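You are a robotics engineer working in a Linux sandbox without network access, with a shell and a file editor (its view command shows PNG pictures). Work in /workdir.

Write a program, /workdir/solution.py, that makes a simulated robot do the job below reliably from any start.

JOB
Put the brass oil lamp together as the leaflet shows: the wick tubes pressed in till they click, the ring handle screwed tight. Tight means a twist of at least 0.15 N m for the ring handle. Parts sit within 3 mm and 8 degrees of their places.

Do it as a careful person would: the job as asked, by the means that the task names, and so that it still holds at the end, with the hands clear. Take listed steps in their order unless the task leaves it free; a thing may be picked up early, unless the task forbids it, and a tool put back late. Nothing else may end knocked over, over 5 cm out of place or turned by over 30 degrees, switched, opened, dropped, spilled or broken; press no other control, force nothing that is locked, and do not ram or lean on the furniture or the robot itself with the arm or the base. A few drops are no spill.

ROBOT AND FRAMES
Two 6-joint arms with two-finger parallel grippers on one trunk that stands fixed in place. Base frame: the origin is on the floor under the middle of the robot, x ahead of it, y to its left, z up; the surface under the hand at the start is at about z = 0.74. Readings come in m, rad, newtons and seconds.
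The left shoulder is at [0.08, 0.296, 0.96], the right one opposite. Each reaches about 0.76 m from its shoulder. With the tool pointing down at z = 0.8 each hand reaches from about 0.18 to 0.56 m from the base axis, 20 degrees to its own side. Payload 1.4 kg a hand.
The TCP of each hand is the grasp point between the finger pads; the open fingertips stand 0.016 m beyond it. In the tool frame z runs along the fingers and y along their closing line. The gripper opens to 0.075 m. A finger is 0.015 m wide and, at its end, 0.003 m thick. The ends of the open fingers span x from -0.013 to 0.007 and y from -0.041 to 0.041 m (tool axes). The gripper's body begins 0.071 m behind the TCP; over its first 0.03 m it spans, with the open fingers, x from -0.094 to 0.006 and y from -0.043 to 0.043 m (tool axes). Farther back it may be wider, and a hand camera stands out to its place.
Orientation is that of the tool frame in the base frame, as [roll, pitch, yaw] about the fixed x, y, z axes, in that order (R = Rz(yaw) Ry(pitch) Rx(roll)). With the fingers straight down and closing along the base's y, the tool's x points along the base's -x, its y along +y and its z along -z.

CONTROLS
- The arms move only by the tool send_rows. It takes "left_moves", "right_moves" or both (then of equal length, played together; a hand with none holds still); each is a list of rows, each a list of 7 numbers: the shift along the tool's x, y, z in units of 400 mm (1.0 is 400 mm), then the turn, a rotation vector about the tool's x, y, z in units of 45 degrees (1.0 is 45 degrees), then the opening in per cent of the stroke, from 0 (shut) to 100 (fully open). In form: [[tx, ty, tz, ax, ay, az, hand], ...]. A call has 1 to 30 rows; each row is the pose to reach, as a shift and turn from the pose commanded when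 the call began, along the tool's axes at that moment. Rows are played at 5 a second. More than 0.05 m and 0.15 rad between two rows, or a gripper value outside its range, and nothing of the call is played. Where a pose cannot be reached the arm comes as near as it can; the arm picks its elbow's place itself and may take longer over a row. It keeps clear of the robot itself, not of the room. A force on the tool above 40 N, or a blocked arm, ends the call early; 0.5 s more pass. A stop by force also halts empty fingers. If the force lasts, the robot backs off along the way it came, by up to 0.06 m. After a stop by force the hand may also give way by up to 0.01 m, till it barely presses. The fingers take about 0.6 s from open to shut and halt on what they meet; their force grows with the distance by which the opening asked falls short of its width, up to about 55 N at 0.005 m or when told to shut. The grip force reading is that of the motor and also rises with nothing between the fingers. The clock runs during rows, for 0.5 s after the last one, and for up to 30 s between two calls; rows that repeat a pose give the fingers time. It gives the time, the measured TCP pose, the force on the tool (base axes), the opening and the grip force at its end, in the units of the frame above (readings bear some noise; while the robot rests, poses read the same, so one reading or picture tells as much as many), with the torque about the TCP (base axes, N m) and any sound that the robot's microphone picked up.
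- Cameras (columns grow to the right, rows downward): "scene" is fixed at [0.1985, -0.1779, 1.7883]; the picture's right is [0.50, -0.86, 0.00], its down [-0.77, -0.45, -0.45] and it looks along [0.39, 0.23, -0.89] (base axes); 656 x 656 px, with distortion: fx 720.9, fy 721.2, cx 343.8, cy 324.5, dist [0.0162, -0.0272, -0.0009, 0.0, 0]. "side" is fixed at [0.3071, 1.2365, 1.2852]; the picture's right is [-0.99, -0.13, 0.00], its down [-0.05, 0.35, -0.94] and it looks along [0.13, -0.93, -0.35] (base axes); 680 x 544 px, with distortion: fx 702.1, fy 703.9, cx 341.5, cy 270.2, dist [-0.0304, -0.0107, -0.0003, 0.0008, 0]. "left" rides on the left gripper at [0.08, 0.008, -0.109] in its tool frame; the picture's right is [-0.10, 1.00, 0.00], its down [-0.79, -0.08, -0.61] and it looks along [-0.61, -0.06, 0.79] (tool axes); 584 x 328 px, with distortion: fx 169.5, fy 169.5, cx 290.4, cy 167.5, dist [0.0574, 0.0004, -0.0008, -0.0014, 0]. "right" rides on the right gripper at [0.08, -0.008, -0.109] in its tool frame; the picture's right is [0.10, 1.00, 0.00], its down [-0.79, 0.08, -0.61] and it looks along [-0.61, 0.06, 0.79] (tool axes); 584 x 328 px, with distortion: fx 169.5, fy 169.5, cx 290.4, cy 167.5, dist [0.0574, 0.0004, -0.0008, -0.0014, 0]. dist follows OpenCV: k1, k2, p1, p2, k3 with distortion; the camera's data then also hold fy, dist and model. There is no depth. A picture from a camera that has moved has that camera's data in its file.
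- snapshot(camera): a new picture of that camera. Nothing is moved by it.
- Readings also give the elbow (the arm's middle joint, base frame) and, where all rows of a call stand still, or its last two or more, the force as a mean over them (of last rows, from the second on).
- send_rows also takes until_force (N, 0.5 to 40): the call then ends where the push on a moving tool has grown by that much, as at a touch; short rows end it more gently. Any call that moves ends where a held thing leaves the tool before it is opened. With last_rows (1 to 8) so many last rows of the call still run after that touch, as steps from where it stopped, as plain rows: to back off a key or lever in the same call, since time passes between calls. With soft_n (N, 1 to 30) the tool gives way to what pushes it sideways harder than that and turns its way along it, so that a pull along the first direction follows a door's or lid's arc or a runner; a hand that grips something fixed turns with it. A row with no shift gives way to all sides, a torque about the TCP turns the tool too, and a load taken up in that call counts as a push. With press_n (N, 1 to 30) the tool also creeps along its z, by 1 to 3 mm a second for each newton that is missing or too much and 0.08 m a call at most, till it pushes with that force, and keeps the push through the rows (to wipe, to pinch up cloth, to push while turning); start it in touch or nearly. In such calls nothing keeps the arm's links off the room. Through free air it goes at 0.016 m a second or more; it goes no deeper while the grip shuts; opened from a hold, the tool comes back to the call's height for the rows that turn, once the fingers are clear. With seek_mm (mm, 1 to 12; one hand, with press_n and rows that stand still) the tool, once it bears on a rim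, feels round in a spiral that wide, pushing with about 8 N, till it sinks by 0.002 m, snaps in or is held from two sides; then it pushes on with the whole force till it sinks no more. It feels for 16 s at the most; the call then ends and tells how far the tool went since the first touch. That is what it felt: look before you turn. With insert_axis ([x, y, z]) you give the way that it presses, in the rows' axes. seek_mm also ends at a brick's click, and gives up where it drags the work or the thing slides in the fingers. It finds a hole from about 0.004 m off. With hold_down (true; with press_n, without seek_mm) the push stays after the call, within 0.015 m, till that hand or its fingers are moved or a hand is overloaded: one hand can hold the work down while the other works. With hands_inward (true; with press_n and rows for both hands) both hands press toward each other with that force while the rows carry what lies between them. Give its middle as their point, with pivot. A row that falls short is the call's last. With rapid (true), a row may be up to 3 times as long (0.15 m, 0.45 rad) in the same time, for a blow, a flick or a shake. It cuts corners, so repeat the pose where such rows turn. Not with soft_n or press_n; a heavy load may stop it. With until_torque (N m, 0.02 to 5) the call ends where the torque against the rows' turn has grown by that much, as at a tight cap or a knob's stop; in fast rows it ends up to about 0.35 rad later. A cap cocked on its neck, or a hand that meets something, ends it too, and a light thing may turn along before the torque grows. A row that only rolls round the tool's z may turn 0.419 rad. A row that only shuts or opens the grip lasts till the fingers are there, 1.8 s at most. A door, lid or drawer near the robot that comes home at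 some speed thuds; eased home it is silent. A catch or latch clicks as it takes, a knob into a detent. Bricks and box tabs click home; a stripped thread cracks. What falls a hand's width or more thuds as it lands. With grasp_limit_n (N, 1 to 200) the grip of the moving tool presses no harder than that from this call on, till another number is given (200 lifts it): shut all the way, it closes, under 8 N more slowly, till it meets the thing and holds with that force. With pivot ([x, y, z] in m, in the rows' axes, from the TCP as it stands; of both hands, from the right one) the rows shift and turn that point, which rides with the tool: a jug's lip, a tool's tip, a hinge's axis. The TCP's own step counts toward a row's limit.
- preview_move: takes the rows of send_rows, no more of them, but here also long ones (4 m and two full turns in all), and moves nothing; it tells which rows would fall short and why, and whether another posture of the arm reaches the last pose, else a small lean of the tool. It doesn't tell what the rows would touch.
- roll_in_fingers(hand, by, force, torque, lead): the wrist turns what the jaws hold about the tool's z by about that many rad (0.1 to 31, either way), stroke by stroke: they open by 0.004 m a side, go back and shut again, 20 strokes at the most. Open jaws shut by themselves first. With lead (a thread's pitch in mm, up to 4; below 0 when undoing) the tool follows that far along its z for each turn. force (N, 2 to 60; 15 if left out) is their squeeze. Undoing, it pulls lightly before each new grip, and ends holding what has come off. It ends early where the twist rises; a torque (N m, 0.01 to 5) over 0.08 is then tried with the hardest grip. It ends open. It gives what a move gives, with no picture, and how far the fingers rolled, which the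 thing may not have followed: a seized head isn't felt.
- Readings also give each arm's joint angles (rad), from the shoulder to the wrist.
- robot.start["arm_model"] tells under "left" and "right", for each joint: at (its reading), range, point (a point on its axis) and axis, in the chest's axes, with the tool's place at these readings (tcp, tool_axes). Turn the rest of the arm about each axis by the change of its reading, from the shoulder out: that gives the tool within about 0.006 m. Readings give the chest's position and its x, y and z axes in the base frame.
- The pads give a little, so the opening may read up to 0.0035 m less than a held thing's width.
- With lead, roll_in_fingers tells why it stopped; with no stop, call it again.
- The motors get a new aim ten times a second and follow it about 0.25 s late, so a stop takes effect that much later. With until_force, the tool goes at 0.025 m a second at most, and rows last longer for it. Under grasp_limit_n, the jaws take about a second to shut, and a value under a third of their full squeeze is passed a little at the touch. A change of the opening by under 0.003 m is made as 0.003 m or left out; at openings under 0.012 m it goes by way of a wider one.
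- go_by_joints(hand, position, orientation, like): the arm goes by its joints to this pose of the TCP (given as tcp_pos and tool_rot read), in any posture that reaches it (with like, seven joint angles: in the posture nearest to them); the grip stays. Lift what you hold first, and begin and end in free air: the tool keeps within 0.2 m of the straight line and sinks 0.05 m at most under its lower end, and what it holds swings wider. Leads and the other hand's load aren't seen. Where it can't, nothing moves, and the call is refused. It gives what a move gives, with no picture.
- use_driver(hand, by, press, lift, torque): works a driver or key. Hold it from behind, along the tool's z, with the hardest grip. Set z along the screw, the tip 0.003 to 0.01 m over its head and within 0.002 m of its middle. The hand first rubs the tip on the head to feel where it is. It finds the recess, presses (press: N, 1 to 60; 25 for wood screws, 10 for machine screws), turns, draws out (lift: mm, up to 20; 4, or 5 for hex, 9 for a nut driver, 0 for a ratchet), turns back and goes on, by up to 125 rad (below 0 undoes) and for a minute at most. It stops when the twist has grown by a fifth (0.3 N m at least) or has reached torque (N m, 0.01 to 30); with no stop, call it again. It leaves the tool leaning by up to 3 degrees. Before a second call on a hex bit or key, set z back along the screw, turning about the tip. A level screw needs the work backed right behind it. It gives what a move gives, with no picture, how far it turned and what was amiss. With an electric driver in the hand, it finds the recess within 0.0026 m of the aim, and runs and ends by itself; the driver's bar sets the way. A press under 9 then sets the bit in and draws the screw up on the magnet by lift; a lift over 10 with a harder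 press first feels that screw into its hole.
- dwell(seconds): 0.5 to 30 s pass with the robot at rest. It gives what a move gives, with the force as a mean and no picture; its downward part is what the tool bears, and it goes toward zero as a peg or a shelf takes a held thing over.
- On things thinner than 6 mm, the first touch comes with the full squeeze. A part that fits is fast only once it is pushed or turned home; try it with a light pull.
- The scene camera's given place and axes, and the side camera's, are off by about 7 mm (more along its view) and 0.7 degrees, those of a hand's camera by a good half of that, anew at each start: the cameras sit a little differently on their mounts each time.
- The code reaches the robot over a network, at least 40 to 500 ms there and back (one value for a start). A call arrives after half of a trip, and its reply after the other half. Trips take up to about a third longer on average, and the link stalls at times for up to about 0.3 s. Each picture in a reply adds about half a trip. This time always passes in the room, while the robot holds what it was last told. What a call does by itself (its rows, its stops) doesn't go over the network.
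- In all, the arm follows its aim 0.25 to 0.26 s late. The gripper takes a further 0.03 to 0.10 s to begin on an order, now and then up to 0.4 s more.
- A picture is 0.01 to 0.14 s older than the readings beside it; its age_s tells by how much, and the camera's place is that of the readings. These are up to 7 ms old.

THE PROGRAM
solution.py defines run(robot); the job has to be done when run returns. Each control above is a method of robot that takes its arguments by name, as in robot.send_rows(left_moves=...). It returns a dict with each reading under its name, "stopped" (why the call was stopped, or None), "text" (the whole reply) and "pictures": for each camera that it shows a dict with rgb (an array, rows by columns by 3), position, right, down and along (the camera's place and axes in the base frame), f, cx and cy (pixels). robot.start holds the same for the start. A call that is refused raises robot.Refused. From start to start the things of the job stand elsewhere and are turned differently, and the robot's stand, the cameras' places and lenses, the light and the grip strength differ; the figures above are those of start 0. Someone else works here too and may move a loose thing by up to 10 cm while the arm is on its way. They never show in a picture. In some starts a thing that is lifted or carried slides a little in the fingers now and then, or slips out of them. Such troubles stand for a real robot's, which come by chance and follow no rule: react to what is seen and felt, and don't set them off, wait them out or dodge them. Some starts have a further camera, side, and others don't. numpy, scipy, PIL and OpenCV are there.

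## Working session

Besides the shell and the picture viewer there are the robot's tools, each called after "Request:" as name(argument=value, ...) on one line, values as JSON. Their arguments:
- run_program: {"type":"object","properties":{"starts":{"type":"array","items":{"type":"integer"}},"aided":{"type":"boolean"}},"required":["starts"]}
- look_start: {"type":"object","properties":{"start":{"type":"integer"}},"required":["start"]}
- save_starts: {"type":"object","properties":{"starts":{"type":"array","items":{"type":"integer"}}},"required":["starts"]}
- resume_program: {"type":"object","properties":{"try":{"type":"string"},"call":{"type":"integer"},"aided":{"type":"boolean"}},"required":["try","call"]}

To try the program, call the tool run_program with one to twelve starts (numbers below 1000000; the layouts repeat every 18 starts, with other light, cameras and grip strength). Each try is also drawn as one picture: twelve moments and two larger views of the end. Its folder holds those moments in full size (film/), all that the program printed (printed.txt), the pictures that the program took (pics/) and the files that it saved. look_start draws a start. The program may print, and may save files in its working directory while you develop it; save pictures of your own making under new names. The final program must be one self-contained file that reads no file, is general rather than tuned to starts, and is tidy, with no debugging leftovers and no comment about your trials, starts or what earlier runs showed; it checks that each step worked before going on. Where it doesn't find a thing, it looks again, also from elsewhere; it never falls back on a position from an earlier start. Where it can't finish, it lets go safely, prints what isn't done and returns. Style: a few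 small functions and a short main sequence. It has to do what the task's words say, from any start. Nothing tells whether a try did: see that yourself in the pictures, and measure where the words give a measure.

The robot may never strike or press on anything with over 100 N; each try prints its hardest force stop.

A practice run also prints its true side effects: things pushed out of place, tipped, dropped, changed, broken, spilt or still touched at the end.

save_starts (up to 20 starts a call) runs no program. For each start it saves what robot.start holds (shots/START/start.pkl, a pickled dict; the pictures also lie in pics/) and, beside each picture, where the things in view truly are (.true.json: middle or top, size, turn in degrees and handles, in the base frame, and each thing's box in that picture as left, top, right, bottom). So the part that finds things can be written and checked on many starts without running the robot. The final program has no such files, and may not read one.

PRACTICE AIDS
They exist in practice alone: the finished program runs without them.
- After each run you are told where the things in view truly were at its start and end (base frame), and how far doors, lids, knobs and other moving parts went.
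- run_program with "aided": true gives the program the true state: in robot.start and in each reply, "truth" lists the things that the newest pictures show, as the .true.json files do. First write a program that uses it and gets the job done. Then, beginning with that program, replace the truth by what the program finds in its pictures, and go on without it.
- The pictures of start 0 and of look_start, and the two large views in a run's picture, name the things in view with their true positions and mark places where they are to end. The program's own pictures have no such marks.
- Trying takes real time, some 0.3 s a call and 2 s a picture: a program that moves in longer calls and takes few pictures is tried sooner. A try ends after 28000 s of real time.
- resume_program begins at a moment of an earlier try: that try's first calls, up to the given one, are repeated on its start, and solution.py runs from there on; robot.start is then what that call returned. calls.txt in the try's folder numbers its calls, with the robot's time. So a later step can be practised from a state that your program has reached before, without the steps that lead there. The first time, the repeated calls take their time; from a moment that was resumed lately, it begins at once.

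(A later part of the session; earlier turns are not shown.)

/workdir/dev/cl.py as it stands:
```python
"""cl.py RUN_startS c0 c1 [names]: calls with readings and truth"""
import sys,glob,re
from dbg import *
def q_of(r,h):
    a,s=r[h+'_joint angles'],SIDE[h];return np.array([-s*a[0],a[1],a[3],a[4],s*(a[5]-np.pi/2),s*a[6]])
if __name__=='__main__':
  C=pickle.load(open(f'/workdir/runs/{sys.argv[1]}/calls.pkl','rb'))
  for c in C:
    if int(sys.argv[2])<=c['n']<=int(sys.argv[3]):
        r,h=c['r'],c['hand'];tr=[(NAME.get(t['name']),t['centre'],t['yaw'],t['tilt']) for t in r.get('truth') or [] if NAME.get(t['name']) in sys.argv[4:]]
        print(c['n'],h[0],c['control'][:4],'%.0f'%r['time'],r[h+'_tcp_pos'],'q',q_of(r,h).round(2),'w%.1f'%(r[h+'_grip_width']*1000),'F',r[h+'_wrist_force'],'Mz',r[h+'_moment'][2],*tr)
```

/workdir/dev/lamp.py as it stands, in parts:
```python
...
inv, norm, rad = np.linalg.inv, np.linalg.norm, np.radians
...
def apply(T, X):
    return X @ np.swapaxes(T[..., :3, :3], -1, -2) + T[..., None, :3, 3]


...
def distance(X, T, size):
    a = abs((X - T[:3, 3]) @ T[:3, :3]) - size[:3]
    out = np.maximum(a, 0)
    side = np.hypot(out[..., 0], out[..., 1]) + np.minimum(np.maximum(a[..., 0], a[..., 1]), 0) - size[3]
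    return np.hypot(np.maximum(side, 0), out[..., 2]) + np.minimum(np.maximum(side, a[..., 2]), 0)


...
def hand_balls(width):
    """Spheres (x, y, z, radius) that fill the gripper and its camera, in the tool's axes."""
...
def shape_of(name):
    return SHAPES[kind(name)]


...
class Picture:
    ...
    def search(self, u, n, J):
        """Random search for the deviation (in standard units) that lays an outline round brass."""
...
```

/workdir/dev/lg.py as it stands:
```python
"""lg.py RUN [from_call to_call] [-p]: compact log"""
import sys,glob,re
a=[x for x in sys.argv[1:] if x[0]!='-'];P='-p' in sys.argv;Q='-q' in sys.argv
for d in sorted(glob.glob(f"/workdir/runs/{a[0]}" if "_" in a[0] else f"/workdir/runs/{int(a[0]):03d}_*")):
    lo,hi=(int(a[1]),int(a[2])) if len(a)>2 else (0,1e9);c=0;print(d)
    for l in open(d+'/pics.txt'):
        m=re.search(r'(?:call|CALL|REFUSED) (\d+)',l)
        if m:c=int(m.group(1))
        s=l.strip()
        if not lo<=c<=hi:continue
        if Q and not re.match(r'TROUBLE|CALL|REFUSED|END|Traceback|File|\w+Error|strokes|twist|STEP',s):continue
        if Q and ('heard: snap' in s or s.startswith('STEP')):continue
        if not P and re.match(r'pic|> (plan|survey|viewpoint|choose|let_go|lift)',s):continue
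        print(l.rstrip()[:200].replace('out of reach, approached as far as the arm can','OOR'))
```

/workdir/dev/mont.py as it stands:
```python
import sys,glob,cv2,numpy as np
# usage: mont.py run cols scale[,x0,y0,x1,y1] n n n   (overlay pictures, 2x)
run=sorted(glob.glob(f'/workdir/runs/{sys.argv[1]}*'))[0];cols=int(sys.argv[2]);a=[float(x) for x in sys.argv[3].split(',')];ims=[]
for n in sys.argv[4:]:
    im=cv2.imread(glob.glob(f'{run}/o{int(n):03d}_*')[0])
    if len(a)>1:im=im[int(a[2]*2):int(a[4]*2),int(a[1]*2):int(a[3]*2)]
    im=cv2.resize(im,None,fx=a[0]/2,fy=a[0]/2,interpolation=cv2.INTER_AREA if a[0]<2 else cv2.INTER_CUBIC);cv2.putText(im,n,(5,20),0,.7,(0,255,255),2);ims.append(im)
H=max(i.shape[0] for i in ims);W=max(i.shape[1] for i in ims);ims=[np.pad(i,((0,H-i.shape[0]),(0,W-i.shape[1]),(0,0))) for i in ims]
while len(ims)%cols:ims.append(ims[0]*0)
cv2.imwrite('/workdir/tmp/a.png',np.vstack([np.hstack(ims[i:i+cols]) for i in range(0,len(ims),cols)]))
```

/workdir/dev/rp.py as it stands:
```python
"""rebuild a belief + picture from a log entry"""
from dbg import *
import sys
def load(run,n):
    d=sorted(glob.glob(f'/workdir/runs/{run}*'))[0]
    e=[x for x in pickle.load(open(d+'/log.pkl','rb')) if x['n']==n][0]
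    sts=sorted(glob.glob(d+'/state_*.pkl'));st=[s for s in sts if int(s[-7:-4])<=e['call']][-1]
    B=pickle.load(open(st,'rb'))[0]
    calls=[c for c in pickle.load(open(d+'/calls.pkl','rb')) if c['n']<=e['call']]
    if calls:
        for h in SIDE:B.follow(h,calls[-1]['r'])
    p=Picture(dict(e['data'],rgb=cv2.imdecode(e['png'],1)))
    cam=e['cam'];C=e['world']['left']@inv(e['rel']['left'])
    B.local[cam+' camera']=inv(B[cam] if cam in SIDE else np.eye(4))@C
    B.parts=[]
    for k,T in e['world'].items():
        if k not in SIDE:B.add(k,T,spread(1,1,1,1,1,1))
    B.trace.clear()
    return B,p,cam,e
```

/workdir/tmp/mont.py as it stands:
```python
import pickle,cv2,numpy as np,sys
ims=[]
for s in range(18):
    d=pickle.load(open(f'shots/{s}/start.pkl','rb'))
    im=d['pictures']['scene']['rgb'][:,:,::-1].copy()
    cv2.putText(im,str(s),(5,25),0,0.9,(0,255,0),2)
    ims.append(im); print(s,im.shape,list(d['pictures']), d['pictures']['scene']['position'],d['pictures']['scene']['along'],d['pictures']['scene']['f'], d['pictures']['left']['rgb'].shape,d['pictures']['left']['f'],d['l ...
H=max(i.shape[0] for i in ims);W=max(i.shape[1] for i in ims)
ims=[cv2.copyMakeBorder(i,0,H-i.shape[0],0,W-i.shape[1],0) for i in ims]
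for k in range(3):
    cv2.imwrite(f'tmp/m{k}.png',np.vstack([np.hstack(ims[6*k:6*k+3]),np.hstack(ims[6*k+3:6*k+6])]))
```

```bash
cd /workdir/dev && python lg.py 036_start6 45 78 -p | cut -c1-170 | grep -v "^ *> \(survey\|viewpoint\|plan\)" | tail -22; python cl.py 036_start6 66 90 foot stem | cut -c1-200; python cl.py 036_start9 330 344 | cut -c1-110 | tail -4;  python cl.py 036_start9 368 377 | cut -c1-110 | tail -3
```

```text
   = [ 0.0568  0.814   1.8561  1.1471  1.1542 -1.9175]
 > enter stem call 57 t 87
   pic 14 left board:141/0.86/1.0 foot:53/0.02/0.2 stem:22/1.00/0.3 ring:49/0.63/1.2 t3:27/0.81/0.3
   pic 15 right right:60/0.62/2.5 board:287/1.00/1.5 foot:257/0.23/4.8 stem:94/0.50/2.5 t2:109/0.66/1.6 t1:47/0.81/0.8
   pic 16 left board:141/0.87/0.6 foot:53/0.02/0.7 stem:21/1.00/0.1 ring:41/0.76/0.8 t3:27/0.70/0.8
   pic 17 right right:60/0.67/1.9 board:287/1.00/0.8 foot:258/0.42/2.9 stem:98/0.51/0.6 t2:109/0.69/0.9 t1:47/0.77/0.4
   pic 18 left board:141/0.86/0.7 foot:52/0.00/0.1 stem:21/1.00/0.2 ring:42/0.74/0.5 t3:27/0.67/0.5
   pic 19 right right:61/0.69/1.4 board:288/1.00/0.6 foot:254/0.55/2.7 stem:98/0.48/0.6 t2:108/0.66/0.7 t1:47/0.83/0.3
   miss [-0.7 -4.4  8.1] [0. 0. 0. 0. 0. 0.]
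   miss [ 0.5 -0.6  1.8] [ 1. 11.  3.  4. 17. -1.]
   pic 20 left board:151/0.93/0.6 foot:60/0.02/0.1 stem:21/1.00/0.1 ring:43/0.72/0.7 t3:26/0.69/0.4
   pic 21 right right:62/0.66/0.9 board:286/1.00/0.6 foot:253/0.60/1.1 stem:124/0.61/2.3 t2:108/0.67/0.7 t1:47/0.83/0.4
   miss [-0.3 -0.5  0.7] [ 2. 10.  8.  1. 15. -3.]
   pic 22 left board:151/0.91/0.8 foot:57/0.02/0.2 stem:21/1.00/0.4 ring:42/0.76/0.6 t3:26/0.77/0.6
   pic 23 right right:61/0.66/0.8 board:286/1.00/0.8 foot:258/0.59/0.8 stem:107/0.75/3.5 t2:110/0.72/0.7 t1:48/0.83/0.3
   miss [-0.3 -0.7 -2.3] [ 2. 12.  6.  3. 17. -4.]
   miss [-0.1 -0.1 -1.9] [ 3.  7.  9.  1. 16. -3.]
   pic 24 left board:152/0.91/0.6 foot:50/0.02/0.2 stem:17/1.00/0.3 ring:40/0.68/0.3 t3:25/0.60/0.7
   pic 25 right right:61/0.62/0.5 board:286/1.00/1.4 foot:259/0.56/0.6 stem:111/0.79/1.2 t2:109/0.61/1.1 t1:48/0.67/0.6
   pic 26 right right:61/0.57/0.5 board:285/1.00/1.4 foot:233/0.57/0.6 stem:112/0.88/2.6 t2:110/0.64/1.2 t1:48/0.75/0.5
   entered [  0.4297   0.8999 145.2428] 0.159
 > lower left stem call 76 t 110
68 l send 100 [0.3079, -0.0322, 1.0022] q [-0.64  0.36  1.5   1.18 -0.52  1.84] w26.9 F [3.1, -1.3, -0.1] Mz -0.04 ('foot', [0.339, -0.062, 0.837], 121.0, 0) ('stem', [0.307, -0.031, 0.973], -133.0, 5
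71 l send 104 [0.3094, -0.0346, 0.9998] q [-0.62  0.37  1.52  1.15 -0.58  1.83] w26.9 F [0.2, 0.3, 0.0] Mz -0.05 ('foot', [0.339, -0.062, 0.837], 121.0, 0) ('stem', [0.308, -0.034, 0.97], -133.0, 2)
72 l send 107 [0.3097, -0.0337, 1.0001] q [-0.62  0.36  1.53  1.14 -0.58  1.84] w26.9 F [0.1, -0.3, 1.2] Mz -0.01 ('foot', [0.339, -0.062, 0.837], 121.0, 0) ('stem', [0.308, -0.033, 0.971], -133.0, 2)
75 l send 110 [0.3111, -0.0334, 0.9828] q [-0.62  0.37  1.59  1.07 -0.58  1.84] w26.9 F [-1.4, 1.0, -0.1] Mz 0.0 ('foot', [0.339, -0.062, 0.837], 121.0, 0) ('stem', [0.308, -0.034, 0.953], -133.0, 2)
77 l send 112 [0.3108, -0.0332, 0.9496] q [-0.62  0.39  1.69  0.95 -0.58  1.84] w26.9 F [0.2, -0.6, 0.2] Mz -0.02 ('foot', [0.339, -0.062, 0.837], 121.0, 0) ('stem', [0.308, -0.034, 0.92], -133.0, 2)
78 l send 114 [0.3106, -0.0326, 0.919] q [-0.62  0.43  1.76  0.84 -0.58  1.84] w26.9 F [1.0, -0.3, 0.9] Mz 0.04 ('foot', [0.339, -0.062, 0.837], 121.0, 0) ('stem', [0.307, -0.033, 0.89], -133.0, 2)
79 l send 116 [0.3106, -0.0333, 0.8891] q [-0.62  0.48  1.82  0.73 -0.58  1.84] w26.9 F [0.3, 0.6, 0.4] Mz 0.01 ('foot', [0.339, -0.062, 0.837], 121.0, 0) ('stem', [0.308, -0.034, 0.86], -133.0, 2)
80 l send 118 [0.3106, -0.033, 0.8592] q [-0.62  0.54  1.87  0.63 -0.58  1.84] w26.9 F [0.1, 0.1, 0.0] Mz 0.04 ('foot', [0.339, -0.062, 0.837], 121.0, 0) ('stem', [0.307, -0.033, 0.83], -133.0, 2)
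81 l send 120 [0.3099, -0.0324, 0.8285] q [-0.62  0.6   1.9   0.52 -0.58  1.84] w26.9 F [-1.0, 0.6, 1.4] Mz 0.06 ('foot', [0.339, -0.062, 0.837], 121.0, 0) ('stem', [0.307, -0.033, 0.8], -133.0, 2)
82 l go_b 121 [0.3099, -0.0327, 0.8287] q [-0.62  0.6   1.9   0.52 -0.58  1.84] w26.9 F [0.1, 0.5, -1.3] Mz 0.0 ('foot', [0.339, -0.062, 0.837], 121.0, 0) ('stem', [0.307, -0.033, 0.8], -133.0, 2)
83 l go_b 122 [0.3101, -0.0318, 0.8274] q [-0.62  0.6   1.9   0.52 -0.58  1.84] w26.9 F [0.1, -0.6, 0.3] Mz 0.03 ('foot', [0.339, -0.062, 0.837], 121.0, 0) ('stem', [0.307, -0.032, 0.799], -133.0, 2)
84 l go_b 123 [0.3102, -0.0315, 0.8269] q [-0.62  0.6   1.9   0.52 -0.57  1.84] w26.9 F [0.4, -0.8, -0.6] Mz -0.02 ('foot', [0.339, -0.062, 0.837], 121.0, 0) ('stem', [0.307, -0.031, 0.798], -133.0, 2
85 l send 124 [0.3102, -0.0315, 0.8269] q [-0.62  0.6   1.9   0.52 -0.57  1.84] w52.2 F [-0.2, 0.0, 0.5] Mz -0.01 ('foot', [0.339, -0.062, 0.837], 121.0, 0) ('stem', [0.301, -0.027, 0.791], -127.0, 7)
86 l send 128 [0.3105, -0.0303, 1.0114] q [-0.61  0.35  1.49  1.19 -0.57  1.84] w52.0 F [0.1, 0.4, -1.8] Mz 0.0 ('foot', [0.339, -0.062, 0.837], 121.0, 0) ('stem', [0.286, 0.019, 0.754], -161.0, 91)
335 r send 588 [0.3236, -0.0055, 0.9515] q [ 0.45  0.33  2.59 -1.44  1.12 -0.06] w21.2 F [0.1, -0.1, 2.2] Mz 0
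336 r send 590 [0.3243, -0.007, 0.9532] q [ 0.44  0.34  2.59 -1.46  1.12 -0.07] w21.2 F [0.8, -0.4, 1.1] Mz 0.
339 r send 594 [0.3251, -0.0058, 0.9496] q [ 0.45  0.36  2.59 -1.47  1.12 -0.07] w21.2 F [1.1, 0.2, 0.8] Mz -0
342 r send 597 [0.3252, -0.006, 0.9488] q [ 0.45  0.35  2.59 -1.44  1.12 -0.06] w21.2 F [0.4, -0.5, -0.3] Mz 0
373 r send 652 [0.3224, -0.0032, 0.9498] q [ 0.46  0.36  2.61 -1.52  1.08 -0.09] w21.2 F [0.4, 0.1, -0.2] Mz 0
374 r send 655 [0.3253, -0.0034, 0.9503] q [ 0.46  0.36  2.6  -1.5   1.08 -0.08] w21.2 F [0.6, -0.4, 1.4] Mz 0
375 r send 657 [0.3251, -0.0036, 0.95] q [ 0.46  0.37  2.6  -1.52  1.09 -0.09] w21.2 F [-0.6, -0.3, 0.7] Mz 0.
```

```bash
cd /workdir/dev && python lg.py 036_start6 0 58 -p | cut -c1-190 | grep -v "^ *> \(survey\|viewpoint\|plan\)" | head -42; python mont.py 036_start6 3 0.9 7 8 9 13 14 15; python cl.py 036_start6 18 46 foot | cut -c1-170 | awk 'NR%2'
```

```text
/workdir/runs/036_start6
STEP begin stem call 0 t 0 cpu 0
> clear_hands call 0 t 0
> overview call 2 t 8
  pic 1 scene
  = leaflet:1/0.47/0.8 foot:1/0.83/0.8 foot:165/0.97/2.8 board:1/0.77/0.8 board:214/0.64/0.7 font:1/0.83/0.8 font:211/0.73/0.3 ring:1/0.79/98.0 ring:118/0.68/0.2 cover:1/0.92/0.8 cover:71/0.
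  pic 2 left left:174/0.52/1.9 board:32/0.00/0.0 foot:227/0.63/1.8 font:142/0.80/1.3 stem:61/0.84/0.8 cover:41/0.83/0.9
  pic 3 right right:201/1.00/1.0 board:186/0.96/1.2 ring:123/0.75/1.6 t2:24/0.71/0.4 t3:28/0.57/1.2
> stand_foot call 5 t 8
 > choose_spot call 5 t 8
  = [ 0.29 -0.01  0.74]
 > bring foot call 5 t 8
  > take foot call 5 t 8
   > inspect foot call 5 t 8
     = [-0.0709  0.3391  1.5982  0.5526 -0.4457  0.6242]
    pic 4 left left:96/0.98/4.4 cover:123/0.96/1.2
    = foot:1/1.07/0.8 foot:261/0.67/0.6 | foot(559,165,837)
    = left (178, 7.5, 45, 45) 0 take [0.557 0.166 0.917] z [ 0.48 -0.14 -0.87] cpu 0.2
    pic 5 left left:206/0.97/1.5 board:179/1.00/2.8 foot:200/0.97/1.2 t3:25/0.48/1.9
   miss [0.5 1.2 1.6] [0. 0. 0. 0. 0. 0.]
    pic 6 left left:206/0.95/1.1 board:234/0.96/2.3 foot:289/0.96/2.0 t3:28/0.57/0.8
   > lift left foot call 12 t 25
     pic 7 left board:194/0.98/1.8 foot:234/0.96/1.0 t3:25/0.60/0.8
  = put [ 0.289 -0.009  0.917] [ 0.33 -0.38 -0.87]
 > set_down left foot call 19 t 30
   pic 8 left board:125/0.97/1.8 foot:230/1.00/0.7 ring:80/0.95/1.5 t1:28/0.71/0.5 t3:18/0.61/0.4
   miss [-2.8  4.8 -4.6] [0. 0. 0. 0. 0. 0.]
  > let_go left foot call 40 t 50
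   pic 9 left left:205/0.99/0.9 board:125/1.00/1.0 foot:202/0.97/1.2 ring:79/0.97/0.6 t1:31/0.77/0.6 t3:19/0.68/0.2
> fit stem call 46 t 56
 > bring stem call 46 t 56
  > take stem call 46 t 56
   > inspect stem call 46 t 56
     = [-0.0697  0.5692  1.8001  0.337  -0.0589 -0.2631]
    pic 10 left left:97/0.90/1.8 board:191/0.99/0.5 cover:111/0.96/1.0 t1:50/0.86/0.9 t3:25/0.56/0.3
    = stem:1/1.09/0.8 stem:233/0.92/0.6 | stem(428,228,775)
    = left (65, 28.5, 52, 52) 0 take [0.428 0.229 0.811] z [ 0.02 -0.5  -0.87] cpu 0.5
    pic 11 left left:210/1.00/1.0 stem:90/0.99/2.1
   miss [-0.4  1.  -1.6] [0. 0. 0. 0. 0. 0.]
    pic 12 left left:209/0.98/0.7 stem:109/0.79/2.4
   > lift left stem call 53 t 73
     pic 13 left stem:70/0.99/1.0 cover:18/0.72/0.3
18 l go_b 30 [0.5607, 0.1698, 0.9602] q [-0.26  0.73  0.93  1.    0.01 -0.05] w7.6 F [-11.6, 2.1, -16.4] Mz 0.05 ('foot', [0.554, 0.168, 0.885], 155.0, 0)
21 l go_b 33 [0.5007, 0.0922, 0.9593] q [-0.45  0.59  1.16  0.92  0.02 -0.04] w7.6 F [6.8, -4.1, -9.8] Mz 0.02 ('foot', [0.493, 0.088, 0.884], 145.0, 1)
23 l go_b 34 [0.4221, 0.0374, 0.9612] q [-0.64  0.43  1.4   0.86  0.03 -0.01] w7.6 F [6.2, -6.5, -10.3] Mz 0.02 ('foot', [0.413, 0.033, 0.886], 135.0, 1)
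25 l go_b 36 [0.3374, 0.0078, 0.9554] q [-0.83  0.26  1.65  0.78  0.04  0.  ] w7.6 F [4.3, -4.8, -12.2] Mz 0.0 ('foot', [0.327, 0.004, 0.88], 125.0, 1)
27 l go_b 38 [0.2938, 0.0039, 0.9499] q [-0.92  0.17  1.78  0.75  0.04  0.01] w7.6 F [1.6, -2.4, -12.3] Mz -0.03 ('foot', [0.284, 0.001, 0.875], 121.0, 1)
30 l go_b 41 [0.2972, 0.0031, 0.9524] q [-0.9   0.16  1.78  0.74  0.02 -0.  ] w7.6 F [0.2, -1.3, -12.9] Mz 0.03 ('foot', [0.287, -0.001, 0.878], 120.0, 0)
32 l go_b 42 [0.2955, 0.0022, 0.9428] q [-0.92  0.17  1.81  0.71  0.05  0.02] w7.6 F [1.3, 0.6, -10.3] Mz -0.06 ('foot', [0.287, 0.0, 0.868], 121.0, 0)
34 l go_b 44 [0.2953, 0.0024, 0.9299] q [-0.92  0.18  1.85  0.65  0.05  0.02] w7.6 F [0.6, 0.0, -9.9] Mz -0.06 ('foot', [0.287, 0.0, 0.856], 121.0, 0)
36 l go_b 46 [0.2949, 0.0027, 0.924] q [-0.92  0.18  1.87  0.63  0.05  0.02] w7.6 F [-0.7, -0.1, -11.1] Mz -0.01 ('foot', [0.287, 0.0, 0.85], 121.0, 0)
38 l go_b 48 [0.2952, 0.0024, 0.9227] q [-0.92  0.18  1.88  0.62  0.05  0.02] w7.6 F [0.3, 0.9, -10.8] Mz -0.03 ('foot', [0.287, 0.0, 0.848], 121.0, 0)
40 l go_b 50 [0.2999, -0.0051, 0.9123] q [-0.92  0.19  1.92  0.53  0.04  0.02] w7.6 F [0.9, -0.2, -8.7] Mz -0.03 ('foot', [0.292, -0.009, 0.838], 121.0, 1)
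42 l go_b 52 [0.3009, -0.0047, 0.9105] q [-0.92  0.2   1.92  0.52  0.05  0.02] w7.6 F [2.4, -2.4, -0.8] Mz -0.03 ('foot', [0.293, -0.009, 0.837], 121.0, 1)
44 l send 54 [0.302, -0.0054, 0.91] q [-0.92  0.2   1.92  0.52  0.05  0.02] w44.6 F [0.7, -0.6, -0.9] Mz -0.03 ('foot', [0.294, -0.01, 0.837], 121.0, 0)
```

View /workdir/tmp/a.png

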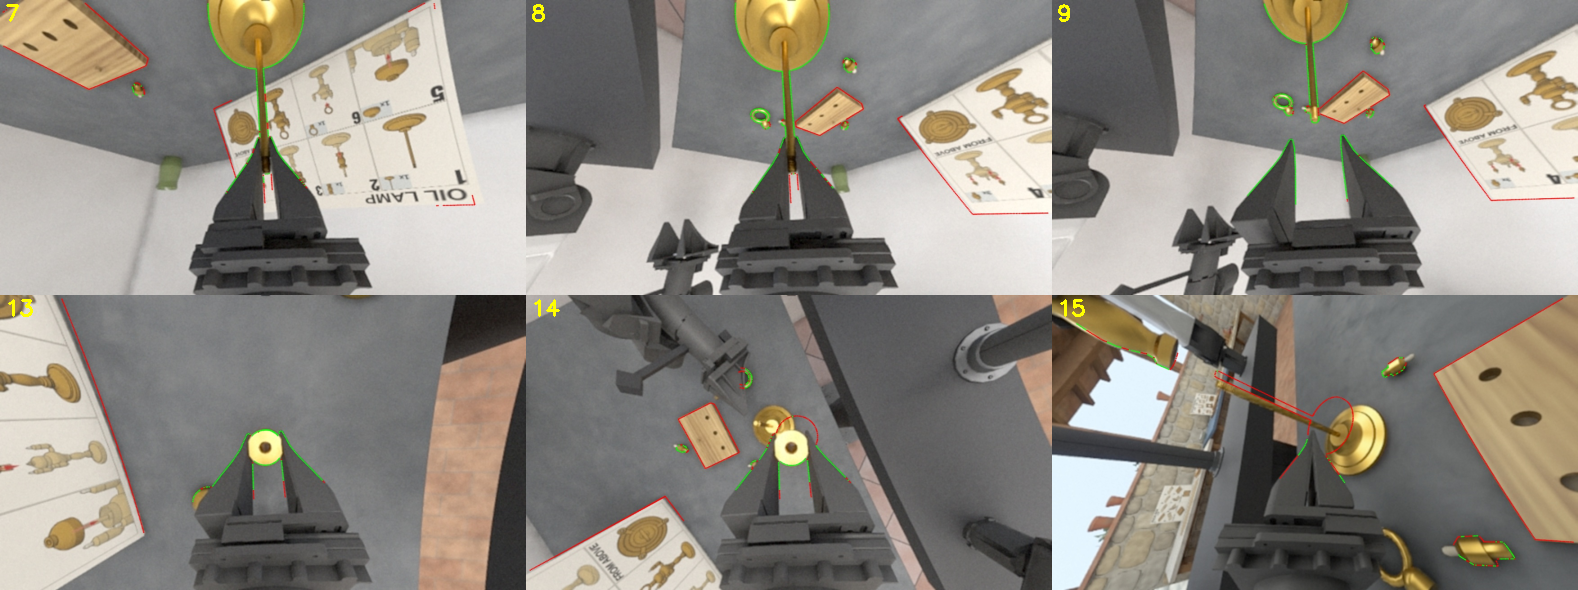

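```bash
cd /workdir/dev && python cl.py 036_start6 45 58 foot | cut -c1-170; cat > ../tmp/s3.py <<'EOF'
import glob,re,collections,sys
H=collections.defaultdict(list)
for d in sorted(sum((glob.glob(f'/workdir/runs/{int(r):03d}_*') for r in sys.argv[1:]),[])):
    ctx=name=''
    for l in open(d+'/pics.txt'):
        s=l.split()
        if not s:continue
        if s[0]=='STEP':name=s[2] if s[2]!='tube' else 't'+s[3]
        if s[0]=='>' and s[1] in('enter','let_go','take','inspect','overview','lower','push','wind','set_down','lift','plan','sits'):ctx=s[1]
        if s[0]=='pic' and ctx in('enter','plan','let_go'):
            for m in re.finditer(r'(\w+):(\d+)/([\d.]+)/([\d.]+)',l):
                n,c,sh,z=m.group(1),int(m.group(2)),float(m.group(3)),float(m.group(4))
                rel=n==name or (ctx!='plan' and n==('font' if name[0]=='t' else 'foot'))
                if rel and c>30:H[ctx,'tube' if n[0]=='t' else n].append((sh,z,d[-11:].split('/')[-1],s[1],c))
import numpy as np
for k,v in sorted(H.items()):
    sh=np.array([x[0] for x in v]);print(k,len(v),np.percentile(sh,[1,5,25,50]).round(2),'z99 %.1f'%np.percentile([x[1] for x in v],99),' '.join('%s#%s:%d/%.2f'%(x[2].replace('_start','s'),x[3],x[4],x[0]) for x in sorted(v)[:9] if x[0]<.5))
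EOF
python ../tmp/s3.py 34 36
```

```text
45 l send 56 [0.3022, -0.0033, 0.9602] q [-0.92  0.16  1.77  0.72  0.05  0.01] w44.6 F [0.2, -0.5, -1.3] Mz 0.02 ('foot', [0.294, -0.01, 0.837], 121.0, 0)
47 l send 60 [0.5, 0.2702, 0.8175] q [-0.07  0.56  1.8   0.34 -0.06 -0.26] w0.0 F [-1.7, 0.0, 1.0] Mz -0.06 ('foot', [0.294, -0.01, 0.837], 121.0, 0)
49 l send 68 [0.4289, 0.2264, 0.8596] q [ 0.12  0.56  1.77  0.89 -0.5   1.44] w51.7 F [-3.0, -0.9, 0.8] Mz 0.07 ('foot', [0.294, -0.01, 0.837], 121.0, 0)
51 l send 71 [0.4258, 0.2255, 0.8052] q [ 0.12  0.68  1.83  0.73 -0.51  1.45] w51.7 F [0.7, -0.8, 1.6] Mz 0.04 ('foot', [0.294, -0.01, 0.837], 121.0, 0)
53 l send 73 [0.4258, 0.2251, 0.8052] q [ 0.12  0.68  1.83  0.73 -0.51  1.45] w27.1 F [2.1, -0.2, 1.7] Mz -0.01 ('foot', [0.294, -0.01, 0.837], 121.0, 0)
54 l send 76 [0.4267, 0.2236, 0.8602] q [ 0.12  0.56  1.78  0.9  -0.51  1.44] w27.1 F [0.7, -0.3, -3.3] Mz -0.04 ('foot', [0.294, -0.01, 0.837], 121.0, 0)
56 l send 81 [0.2998, -0.0121, 1.0322] q [-0.6   0.28  1.5   1.27 -0.55  1.8 ] w27.1 F [4.7, -2.1, 0.8] Mz -0.03 ('foot', [0.294, -0.01, 0.837], 121.0, 0)
57 r send 87 [0.3742, -0.1142, 0.8614] q [ 0.05  0.81  1.85  1.16  1.15 -1.91] w0.0 F [-1.3, 1.1, 1.3] Mz 0.03 ('foot', [0.339, -0.062, 0.837], 121.0, 0)
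('enter', 'cover') 96 [0.36 0.46 0.83 0.92] z99 3.1 034s3#98:48/0.35 036s8#89:94/0.36 034s3#100:47/0.38 036s4#86:62/0.40 036s1#110:119/0.45 034s10#106:104/0.47 036s9#100:105/0.48
('enter', 'font') 523 [0.34 0.58 0.76 0.83] z99 4.4 036s7#48:371/0.26 036s7#50:374/0.26 036s7#46:373/0.28 036s5#51:225/0.32 034s12#88:112/0.32 036s7#52:359/0.34 034s12#112:111/0.36 036s7#44:381/0.39 034s14#30:265/0.40
('enter', 'foot') 385 [0.02 0.67 0.83 0.94] z99 2.9 036s6#18:52/0.00 036s6#20:60/0.02 036s6#14:53/0.02 036s6#22:57/0.02 036s6#24:50/0.02 036s6#16:53/0.02 036s6#15:257/0.23 036s6#17:258/0.42
('enter', 'ring') 146 [0.4  0.48 0.78 0.91] z99 5.2 034s11#89:141/0.33 034s13#141:72/0.40 036s1#121:124/0.40 034s13#137:69/0.43 034s13#139:64/0.45 036s9#114:69/0.46 036s9#112:72/0.47 036s9#116:67/0.48
('enter', 'stem') 85 [0.5  0.61 0.86 0.91] z99 3.6 036s6#19:98/0.48
('enter', 'tube') 112 [0.26 0.39 0.57 0.79] z99 2.1 034s12#115:33/0.24 034s12#117:34/0.26 034s12#113:32/0.28 036s7#47:40/0.33 036s7#49:38/0.34 034s12#102:34/0.38 034s12#78:35/0.40 034s12#104:33/0.42 034s12#98:35/0.43
('let_go', 'cover') 32 [0.36 0.67 0.84 0.92] z99 3.8 034s13#105:108/0.23
('let_go', 'font') 240 [0.4  0.56 0.8  0.89] z99 3.9 034s12#138:240/0.27 036s6#126:228/0.32 036s5#53:224/0.38 036s5#52:169/0.43 036s2#68:190/0.44 036s5#68:242/0.44 034s12#137:237/0.46 036s6#89:433/0.46
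('let_go', 'foot') 167 [0.05 0.63 0.84 0.96] z99 2.8 036s6#27:100/0.03 036s6#29:100/0.05 036s6#31:100/0.05 036s6#28:202/0.45 036s6#32:203/0.47 036s6#30:203/0.48
('let_go', 'ring') 68 [0.43 0.57 0.82 0.92] z99 2.9 034s13#145:50/0.42 036s7#121:219/0.43 034s13#144:210/0.49
('let_go', 'stem') 25 [0.   0.01 0.92 0.95] z99 1.5 036s6#28:61/0.00 036s6#30:63/0.00 036s6#32:65/0.03
('let_go', 'tube') 30 [0.42 0.53 0.78 0.94] z99 4.9 036s5#68:43/0.40 036s6#113:49/0.47
('plan', 'cover') 43 [0.   0.08 0.88 0.93] z99 3.2 034s0#97:109/0.00 034s0#98:109/0.00 034s0#99:109/0.00
('plan', 'font') 41 [0.79 0.84 0.87 0.9 ] z99 3.5 
('plan', 'ring') 49 [0.49 0.55 0.71 0.8 ] z99 2.8 034s12#159:250/0.47
('plan', 'stem') 64 [0.53 0.75 0.86 0.92] z99 3.1 034s13#18:98/0.49
('plan', 'tube') 136 [0.   0.11 0.67 0.76] z99 3.7 034s10#44:63/0.00 034s10#45:63/0.00 034s14#56:49/0.00 034s14#57:49/0.00 034s14#58:49/0.00 036s1#56:50/0.00 036s1#57:50/0.00 036s1#62:58/0.14 036s1#63:56/0.21
```

```bash
cd /workdir/dev && cat > ../tmp/s4.py <<'EOF'
import glob,re,collections,sys,numpy as np
H=collections.defaultdict(list);M=collections.defaultdict(list)
for d in sorted(sum((glob.glob(f'/workdir/runs/{int(r):03d}_*') for r in sys.argv[1:]),[])):
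    ctx=None
    for l in open(d+'/pics.txt'):
        s=l.split()
        if not s:continue
        if s[0]=='>' and s[1] in('enter',):ctx=s[1],s[2];n=0
        if s[0]=='>' and s[1] in('set_down',):ctx=s[1],s[3];n=0
        if s[0]=='miss' and ctx:
            if n==0:H[ctx].append([float(x) for x in re.search(r'\[(.*?)\]',l).group(1).split()])
            n+=1
        if s[0]=='entered':M[ctx].append([float(x) for x in re.search(r'\[(.*?)\]',l).group(1).split()]+[n]);ctx=None
        if s[0]=='>' and s[1]=='let_go':ctx=None
for k,v in sorted(H.items()):
    v=np.array(v);print(k,len(v),'z',np.percentile(v[:,2],[0,25,50,75,100]).round(1),'xy',np.percentile(np.hypot(v[:,0],v[:,1]),[50,100]).round(1))
for k,v in sorted(M.items()):
    v=np.array(v);print(k,len(v),'z',np.percentile(v[:,2],[0,25,50,75,100]).round(1),'xy',np.percentile(np.hypot(v[:,0],v[:,1]),[50,90,100]).round(1),'approaches',np.percentile(v[:,3],[50,100]))
EOF
python ../tmp/s4.py 34 36; cat > ../tmp/s5.py <<'EOF'
import sys;sys.path.insert(0,'/workdir/dev')
from dbg import *
# jumps of things that are not held
for d in sorted(sum((glob.glob(f'/workdir/runs/{int(r):03d}_*') for r in sys.argv[1:]),[])):
    C=pickle.load(open(d+'/calls.pkl','rb'));prev=None;out=[]
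    for c in C:
        tr=c['r'].get('truth') or []
        held=c['load'][0]>0
        cur={}
        for t in tr:cur.setdefault(t['name'],[]).append(t)
        if prev and not held and not prev[1]:
            for n,ts in cur.items():
                ps=prev[0].get(n,[])
                if len(ps)!=len(ts):continue
                for t in ts:
                    dd=[np.linalg.norm(np.array(t['centre'])-p['centre']) for p in ps]
                    if min(dd)>.012:
                        p=[p for p in ps if min(np.linalg.norm(np.array(u['centre'])-p['centre']) for u in ts)>.012]
                        if p:out.append('%s@%d %s->%s yaw %s->%s'%(n,c['n'],p[0]['centre'],t['centre'],p[0]['yaw'],t['yaw']))
        prev=cur,held
    print(d[-11:],' ; '.join(out))
EOF
python ../tmp/s5.py 34 36
```

```text
('enter', 'cover') 17 z [0.5 1.  2.7 3.4 5.9] xy [2.2 3. ]
('enter', 'font') 17 z [4.  5.5 6.7 7.9 9.1] xy [6.2 9.4]
('enter', 'ring') 19 z [-1.7 -1.  -0.4  0.2  1.4] xy [0.9 1.7]
('enter', 'stem') 18 z [ 3.1  5.7  7.2  8.1 12.9] xy [4.6 6.7]
('enter', 'tube') 52 z [-4.1 -1.6 -1.1 -0.8  0.8] xy [1.1 3.3]
('set_down', 'cover') 2 z [0.4 0.8 1.2 1.5 1.9] xy [2.3 3.1]
('set_down', 'foot') 18 z [-8.9 -4.6 -1.9 -1.3  0.3] xy [ 3.3 10.2]
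('set_down', 'ring') 6 z [-1.  -0.8 -0.7 -0.6 -0.2] xy [1.2 2. ]
('set_down', 'tube') 11 z [-1.5 -1.2 -1.1 -0.5  0.8] xy [1.4 2.6]
/034_start0 font cover@305 [0.554, 0.088, 0.753]->[0.509, 0.025, 0.753] yaw 105.0->117.0 ; font cover@309 [0.509, 0.025, 0.753]->[0.501, 0.013, 0.753] yaw 117.0->117.0
034_start10 wick tube@133 [0.5, -0.007, 0.749]->[0.473, 0.006, 0.749] yaw 65.0->-25.0
034_start11 
034_start12 
034_start13 font cover@314 [0.425, 0.247, 0.767]->[0.442, 0.203, 0.756] yaw -172.0->-91.0 ; font cover@335 [0.398, 0.432, 0.767]->[0.383, 0.451, 0.753] yaw -54.0->-62.0
034_start14 wick tube@195 [0.334, -0.204, 0.749]->[0.388, -0.278, 0.749] yaw 158.0->-135.0
034_start15 
/034_start3 oil font@98 [0.441, 0.309, 0.768]->[0.534, 0.297, 0.768] yaw 53.0->59.0 ; oil font@106 [0.547, 0.296, 0.768]->[0.548, 0.319, 0.768] yaw 59.0->53.0
/036_start1 wick tube@178 [0.409, 0.199, 0.749]->[0.381, 0.106, 0.749] yaw 2.0->82.0
036_start16 
/036_start2 lamp foot@8 [0.493, -0.064, 0.837]->[0.424, -0.037, 0.837] yaw 8.0->5.0
/036_start4 font cover@261 [0.331, -0.24, 0.753]->[0.278, -0.267, 0.753] yaw -154.0->-157.0
/036_start5 
/036_start6 lamp stem@86 [0.301, -0.027, 0.791]->[0.286, 0.019, 0.754] yaw -127.0->-161.0 ; wick tube@344 [0.302, -0.046, 0.749]->[0.314, -0.042, 0.749] yaw 26.0->21.0 ; wick tube@345 [0.314, -0.042, 0.749]->[0.302, -0.046, 0.749] yaw 21.0->21.0
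/036_start7 
/036_start8 wick tube@329 [0.255, -0.05, 0.899]->[0.233, -0.038, 0.899] yaw -93.0->-117.0 ; wick tube@329 [0.255, -0.05, 0.899]->[0.249, 0.065, 0.899] yaw -93.0->-133.0 ; wick tube@329 [0.255, -0.05, 0.899]->[0.33, -0.001, 0.899] yaw -93.0->29.0
/036_start9 Traceback (most recent call last):
  File "/workdir/dev/../tmp/s4.py", line 17, in <module>
    for k,v in sorted(M.items()):
               ~~~~~~^^^^^^^^^^^
TypeError: '<' not supported between instances of 'NoneType' and 'tuple'
```

```bash
cd /workdir/dev && python lg.py 036_start8 318 338 | cut -c1-150 | grep -v "= \[" | head -30; python cl.py 036_start8 320 334 font ring | cut -c1-210; python lg.py 036_start2 5 11 -p | cut -c1-150 | tail -8;  python cl.py 036_start2 5 11 foot | cut -c1-210
```

```text
/workdir/runs/036_start8
  > enter ring call 318 t 546
   miss [-0.5  0.1  0.4] [0. 0. 0. 0. 0. 0.]
   entered [ 0.0491  0.5323 -0.3789] 0.0030000000000000027
  > lower right ring call 325 t 552
   seated [ 0.1166 -0.1704  0.4641]
   miss [-2.4 -0.5 -1.3] [0. 0. 0. 0. 0. 0.]
   miss [ 0.6 -0.3 -1.2] [ 4.  3. -9.  6.  4. -4.]
   miss [0.9 0.1 1. ] [ 3. -2. -5.  3.  4. -4.]
321 r send 550 [0.2735, 0.0064, 0.9541] q [ 1.44  0.53  1.87  0.98 -1.17  1.39] w21.1 F [0.3, -0.2, 0.9] Mz 0.01 ('font', [0.269, -0.007, 0.873], -10.0, 0) ('ring', [0.271, 0.008, 0.977], 88.0, 1)
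324 r send 552 [0.2727, 0.0074, 0.9409] q [ 1.44  0.55  1.89  0.91 -1.17  1.4 ] w21.1 F [0.8, -1.0, 2.6] Mz 0.01 ('font', [0.267, -0.006, 0.873], -15.0, 1) ('ring', [0.271, 0.008, 0.964], 88.0, 0)
326 r go_b 554 [0.273, 0.0072, 0.9414] q [ 1.44  0.55  1.89  0.92 -1.17  1.4 ] w21.1 F [1.5, -1.9, -0.2] Mz 0.04 ('font', [0.267, -0.006, 0.873], -15.0, 1) ('ring', [0.271, 0.008, 0.964], 88.0, 0)
327 r go_b 554 [0.2728, 0.0073, 0.9412] q [ 1.44  0.55  1.89  0.92 -1.17  1.39] w21.1 F [1.2, -1.8, -0.1] Mz 0.03 ('font', [0.267, -0.006, 0.873], -15.0, 0) ('ring', [0.271, 0.008, 0.964], 88.0, 0)
328 r go_b 555 [0.273, 0.0072, 0.9413] q [ 1.44  0.55  1.89  0.92 -1.17  1.4 ] w21.1 F [0.4, 0.1, 0.6] Mz 0.06 ('font', [0.267, -0.007, 0.873], -15.0, 0) ('ring', [0.271, 0.008, 0.964], 88.0, 0)
329 r send 557 [0.2729, 0.0059, 0.9419] q [ 1.44  0.55  1.89  0.93 -1.17  1.39] w74.5 F [0.1, -1.7, 0.1] Mz 0.0 ('font', [0.261, -0.003, 0.873], -39.0, 0) ('ring', [0.271, 0.008, 0.964], 88.0, 0)
330 r send 558 [0.2735, 0.0051, 0.9721] q [ 1.44  0.48  1.85  1.03 -1.17  1.4 ] w74.5 F [1.9, -3.3, -1.2] Mz 0.01 ('font', [0.261, -0.003, 0.873], -39.0, 0) ('ring', [0.271, 0.008, 0.964], 88.0, 0)
333 r send 566 [0.3653, -0.3754, 1.0235] q [-0.04  0.11  1.57  1.26 -0.24  0.57] w74.5 F [-0.5, 1.1, -1.0] Mz -0.03 ('font', [0.261, -0.003, 0.873], -39.0, 0) ('ring', [0.271, 0.008, 0.964], 88.0, 0)
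334 r send 569 [0.2421, -0.4427, 0.9985] q [-0.64  0.01  1.74  1.39 -0.    0.14] w74.5 F [0.1, 1.0, -0.4] Mz 0.01 ('font', [0.261, -0.003, 0.873], -39.0, 0) ('ring', [0.271, 0.008, 0.964], 88.0, 0)
   > plan foot call 7 t 17
    = right (178, 7.5, 45, 45) 0 take [ 0.498 -0.068  0.917] z [ 0.45  0.21 -0.87] cpu 0.3
    pic 5 right right:183/0.97/1.8 foot:201/0.00/0.0 font:196/0.65/1.3 stem:96/0.95/1.8 t2:16/1.00/0.2
    pic 6 right right:184/0.97/1.2 foot:203/0.01/0.9 font:196/0.64/0.6 stem:96/0.96/0.6 t2:15/1.00/0.3
   TROUBLE the foot is not where it should be call 10
> clear_hands call 10 t 21
> overview call 11 t 29
  pic 7 scene board:234/0.69/0.9 foot:166/0.01/0.5 font:215/0.81/0.2 stem:73/0.99/0.6 ring:145/0.81/0.9 cover:71/0.90/0.4 t1:37/0.89/0.2 t2:39/0.82/0.
6 r send 17 [0.4345, -0.1808, 0.9342] q [ 0.41  0.61  1.23  1.27 -0.35 -0.36] w0.0 F [-6.1, -2.7, -1.9] Mz 0.02 ('foot', [0.493, -0.064, 0.837], 8.0, 0)
8 r send 21 [0.4965, -0.0696, 0.9632] q [ 0.5   0.58  1.18  0.89 -0.05 -0.05] w44.5 F [-3.8, -1.7, -1.8] Mz 0.0 ('foot', [0.424, -0.037, 0.837], 5.0, 0)
11 r send 29 [0.2408, -0.4413, 1.0033] q [-0.64 -0.    1.74  1.4   0.01  0.15] w44.5 F [0.0, -1.1, 0.8] Mz 0.0 ('foot', [0.424, -0.037, 0.837], 5.0, 0)
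```

```bash
cd /workdir/dev && grep -n "pic" ../runs/036_start8/pics.txt | tail -16 | cut -c1-150; cat > ../tmp/s6.py <<'EOF'
import sys;sys.path.insert(0,'/workdir/dev')
from rp import *
for n in (int(sys.argv[1]),):
    B,p,cam,e=load('036_start8',n)
    T=e['world']['right'];print(T.round(3),e['world']['font'][:3,3],np.degrees(np.arctan2(*e['world']['font'][1::-1,0])))
    for w in (.021,.075):
        b=hand_balls(w);X=apply(T,b[:,:3])
        for t in TUBES:
            d=np.min([distance(X,e['world'][t]@S,s)-b[:,3] for S,s in shape_of(t).solids],0);k=d.argmin();print(w,t,e['world'][t][:3,3],'%.1f'%(d[k]*1000),b[k]*1000)
EOF
python ../tmp/s6.py $(grep -B1 "entered" ../runs/036_start8/pics.txt | grep pic | tail -1 | awk '{print $2}')
```

```text
312:  pic 95 left left:205/0.98/0.7 board:73/0.81/0.7 foot:98/1.00/0.9 font:98/0.81/0.7 cover:34/1.00/0.8 t1:16/0.94/0.3 t2:15/0.67/0.6 ring:62/0.44/0
313:  pic 96 right right:74/0.96/1.0 foot:16/0.94/0.9 font:114/0.89/0.9 cover:75/0.87/1.3 t3:28/0.93/0.2
323:     pic 97 right right:91/0.98/0.9 board:197/0.79/1.1
328:     pic 98 right right:195/0.94/2.3 board:183/0.97/1.3 ring:302/0.87/2.1
330:     pic 99 right right:162/0.94/2.2 board:218/0.93/1.2 ring:228/0.73/0.7
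332:      pic 100 right board:245/0.73/6.7 ring:228/0.94/6.0
338:    pic 101 right board:112/0.95/1.2 ring:222/0.95/2.4
339:    pic 102 left left:91/0.98/1.1 board:85/0.84/1.8 font:170/0.78/2.2 ring:57/0.93/4.7 stem:26/0.92/0.2 cover:57/0.79/0.4 t1:27/0.96/0.4 t3:28/0.8
341:    pic 103 right board:114/0.96/2.0 font:19/0.84/0.9 ring:199/0.98/0.9 t2:14/0.71/1.6
342:    pic 104 left left:91/0.98/1.1 board:86/0.84/1.4 font:175/0.75/1.6 ring:71/0.80/1.0 stem:25/1.00/0.7 cover:56/0.91/0.8 t1:27/0.96/0.7 t3:22/0.7
343:    pic 105 left left:91/0.98/1.1 board:86/0.87/1.1 font:171/0.43/0.8 ring:69/0.81/0.8 stem:25/1.00/0.6 cover:53/0.92/1.5 t1:27/0.89/1.2 t3:19/0.4
347:   pic 106 right right:196/0.99/0.7 board:113/0.92/1.5 font:70/0.31/0.3 ring:147/0.86/0.9
348:   pic 107 left left:91/0.98/1.0 board:86/0.86/0.7 font:170/0.25/0.9 ring:65/0.91/0.4 stem:24/0.96/0.6 cover:57/0.86/1.4 t1:27/0.37/0.1 t3:27/0.00
350:  pic 108 left left:207/0.60/0.9 board:21/0.43/1.9 foot:84/0.75/1.7 font:91/0.23/0.7 ring:69/0.80/1.1 cover:23/0.74/1.8
353:  pic 109 left left:184/0.54/1.0 foot:88/0.86/2.2 font:106/0.19/1.1 ring:34/0.94/1.4 cover:30/0.77/1.0
359:  pic 110 left left:191/0.95/0.6 board:203/1.00/4.4 foot:73/1.00/1.6 font:81/0.27/1.2 ring:63/0.89/0.9 cover:17/0.82/1.1
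[[ 0.358 -0.207  0.911  0.275]
 [-0.062 -0.978 -0.198  0.002]
 [ 0.932  0.015 -0.363  0.945]
 [ 0.     0.     0.     1.   ]] [0.2805 0.0007 0.8458] 138.81658267353964
0.021 tube 1 [0.3376 0.0202 0.8816] 45.3 [ -3.85 -11.25  16.     0.75]
0.021 tube 2 [ 0.2688 -0.0579  0.8818] 42.1 [-16.65  12.85   0.     2.35]
0.021 tube 3 [0.2354 0.0405 0.8818] -0.3 [-51.6 -20.9 -46.   10.4]
0.075 tube 1 [0.3376 0.0202 0.8816] 41.8 [ -3.85 -38.25  16.     0.75]
0.075 tube 2 [ 0.2688 -0.0579  0.8818] 18.7 [-16.65  39.85   0.     2.35]
0.075 tube 3 [0.2354 0.0405 0.8818] 5.1 [-51.6 -47.9 -46.   10.4]
```

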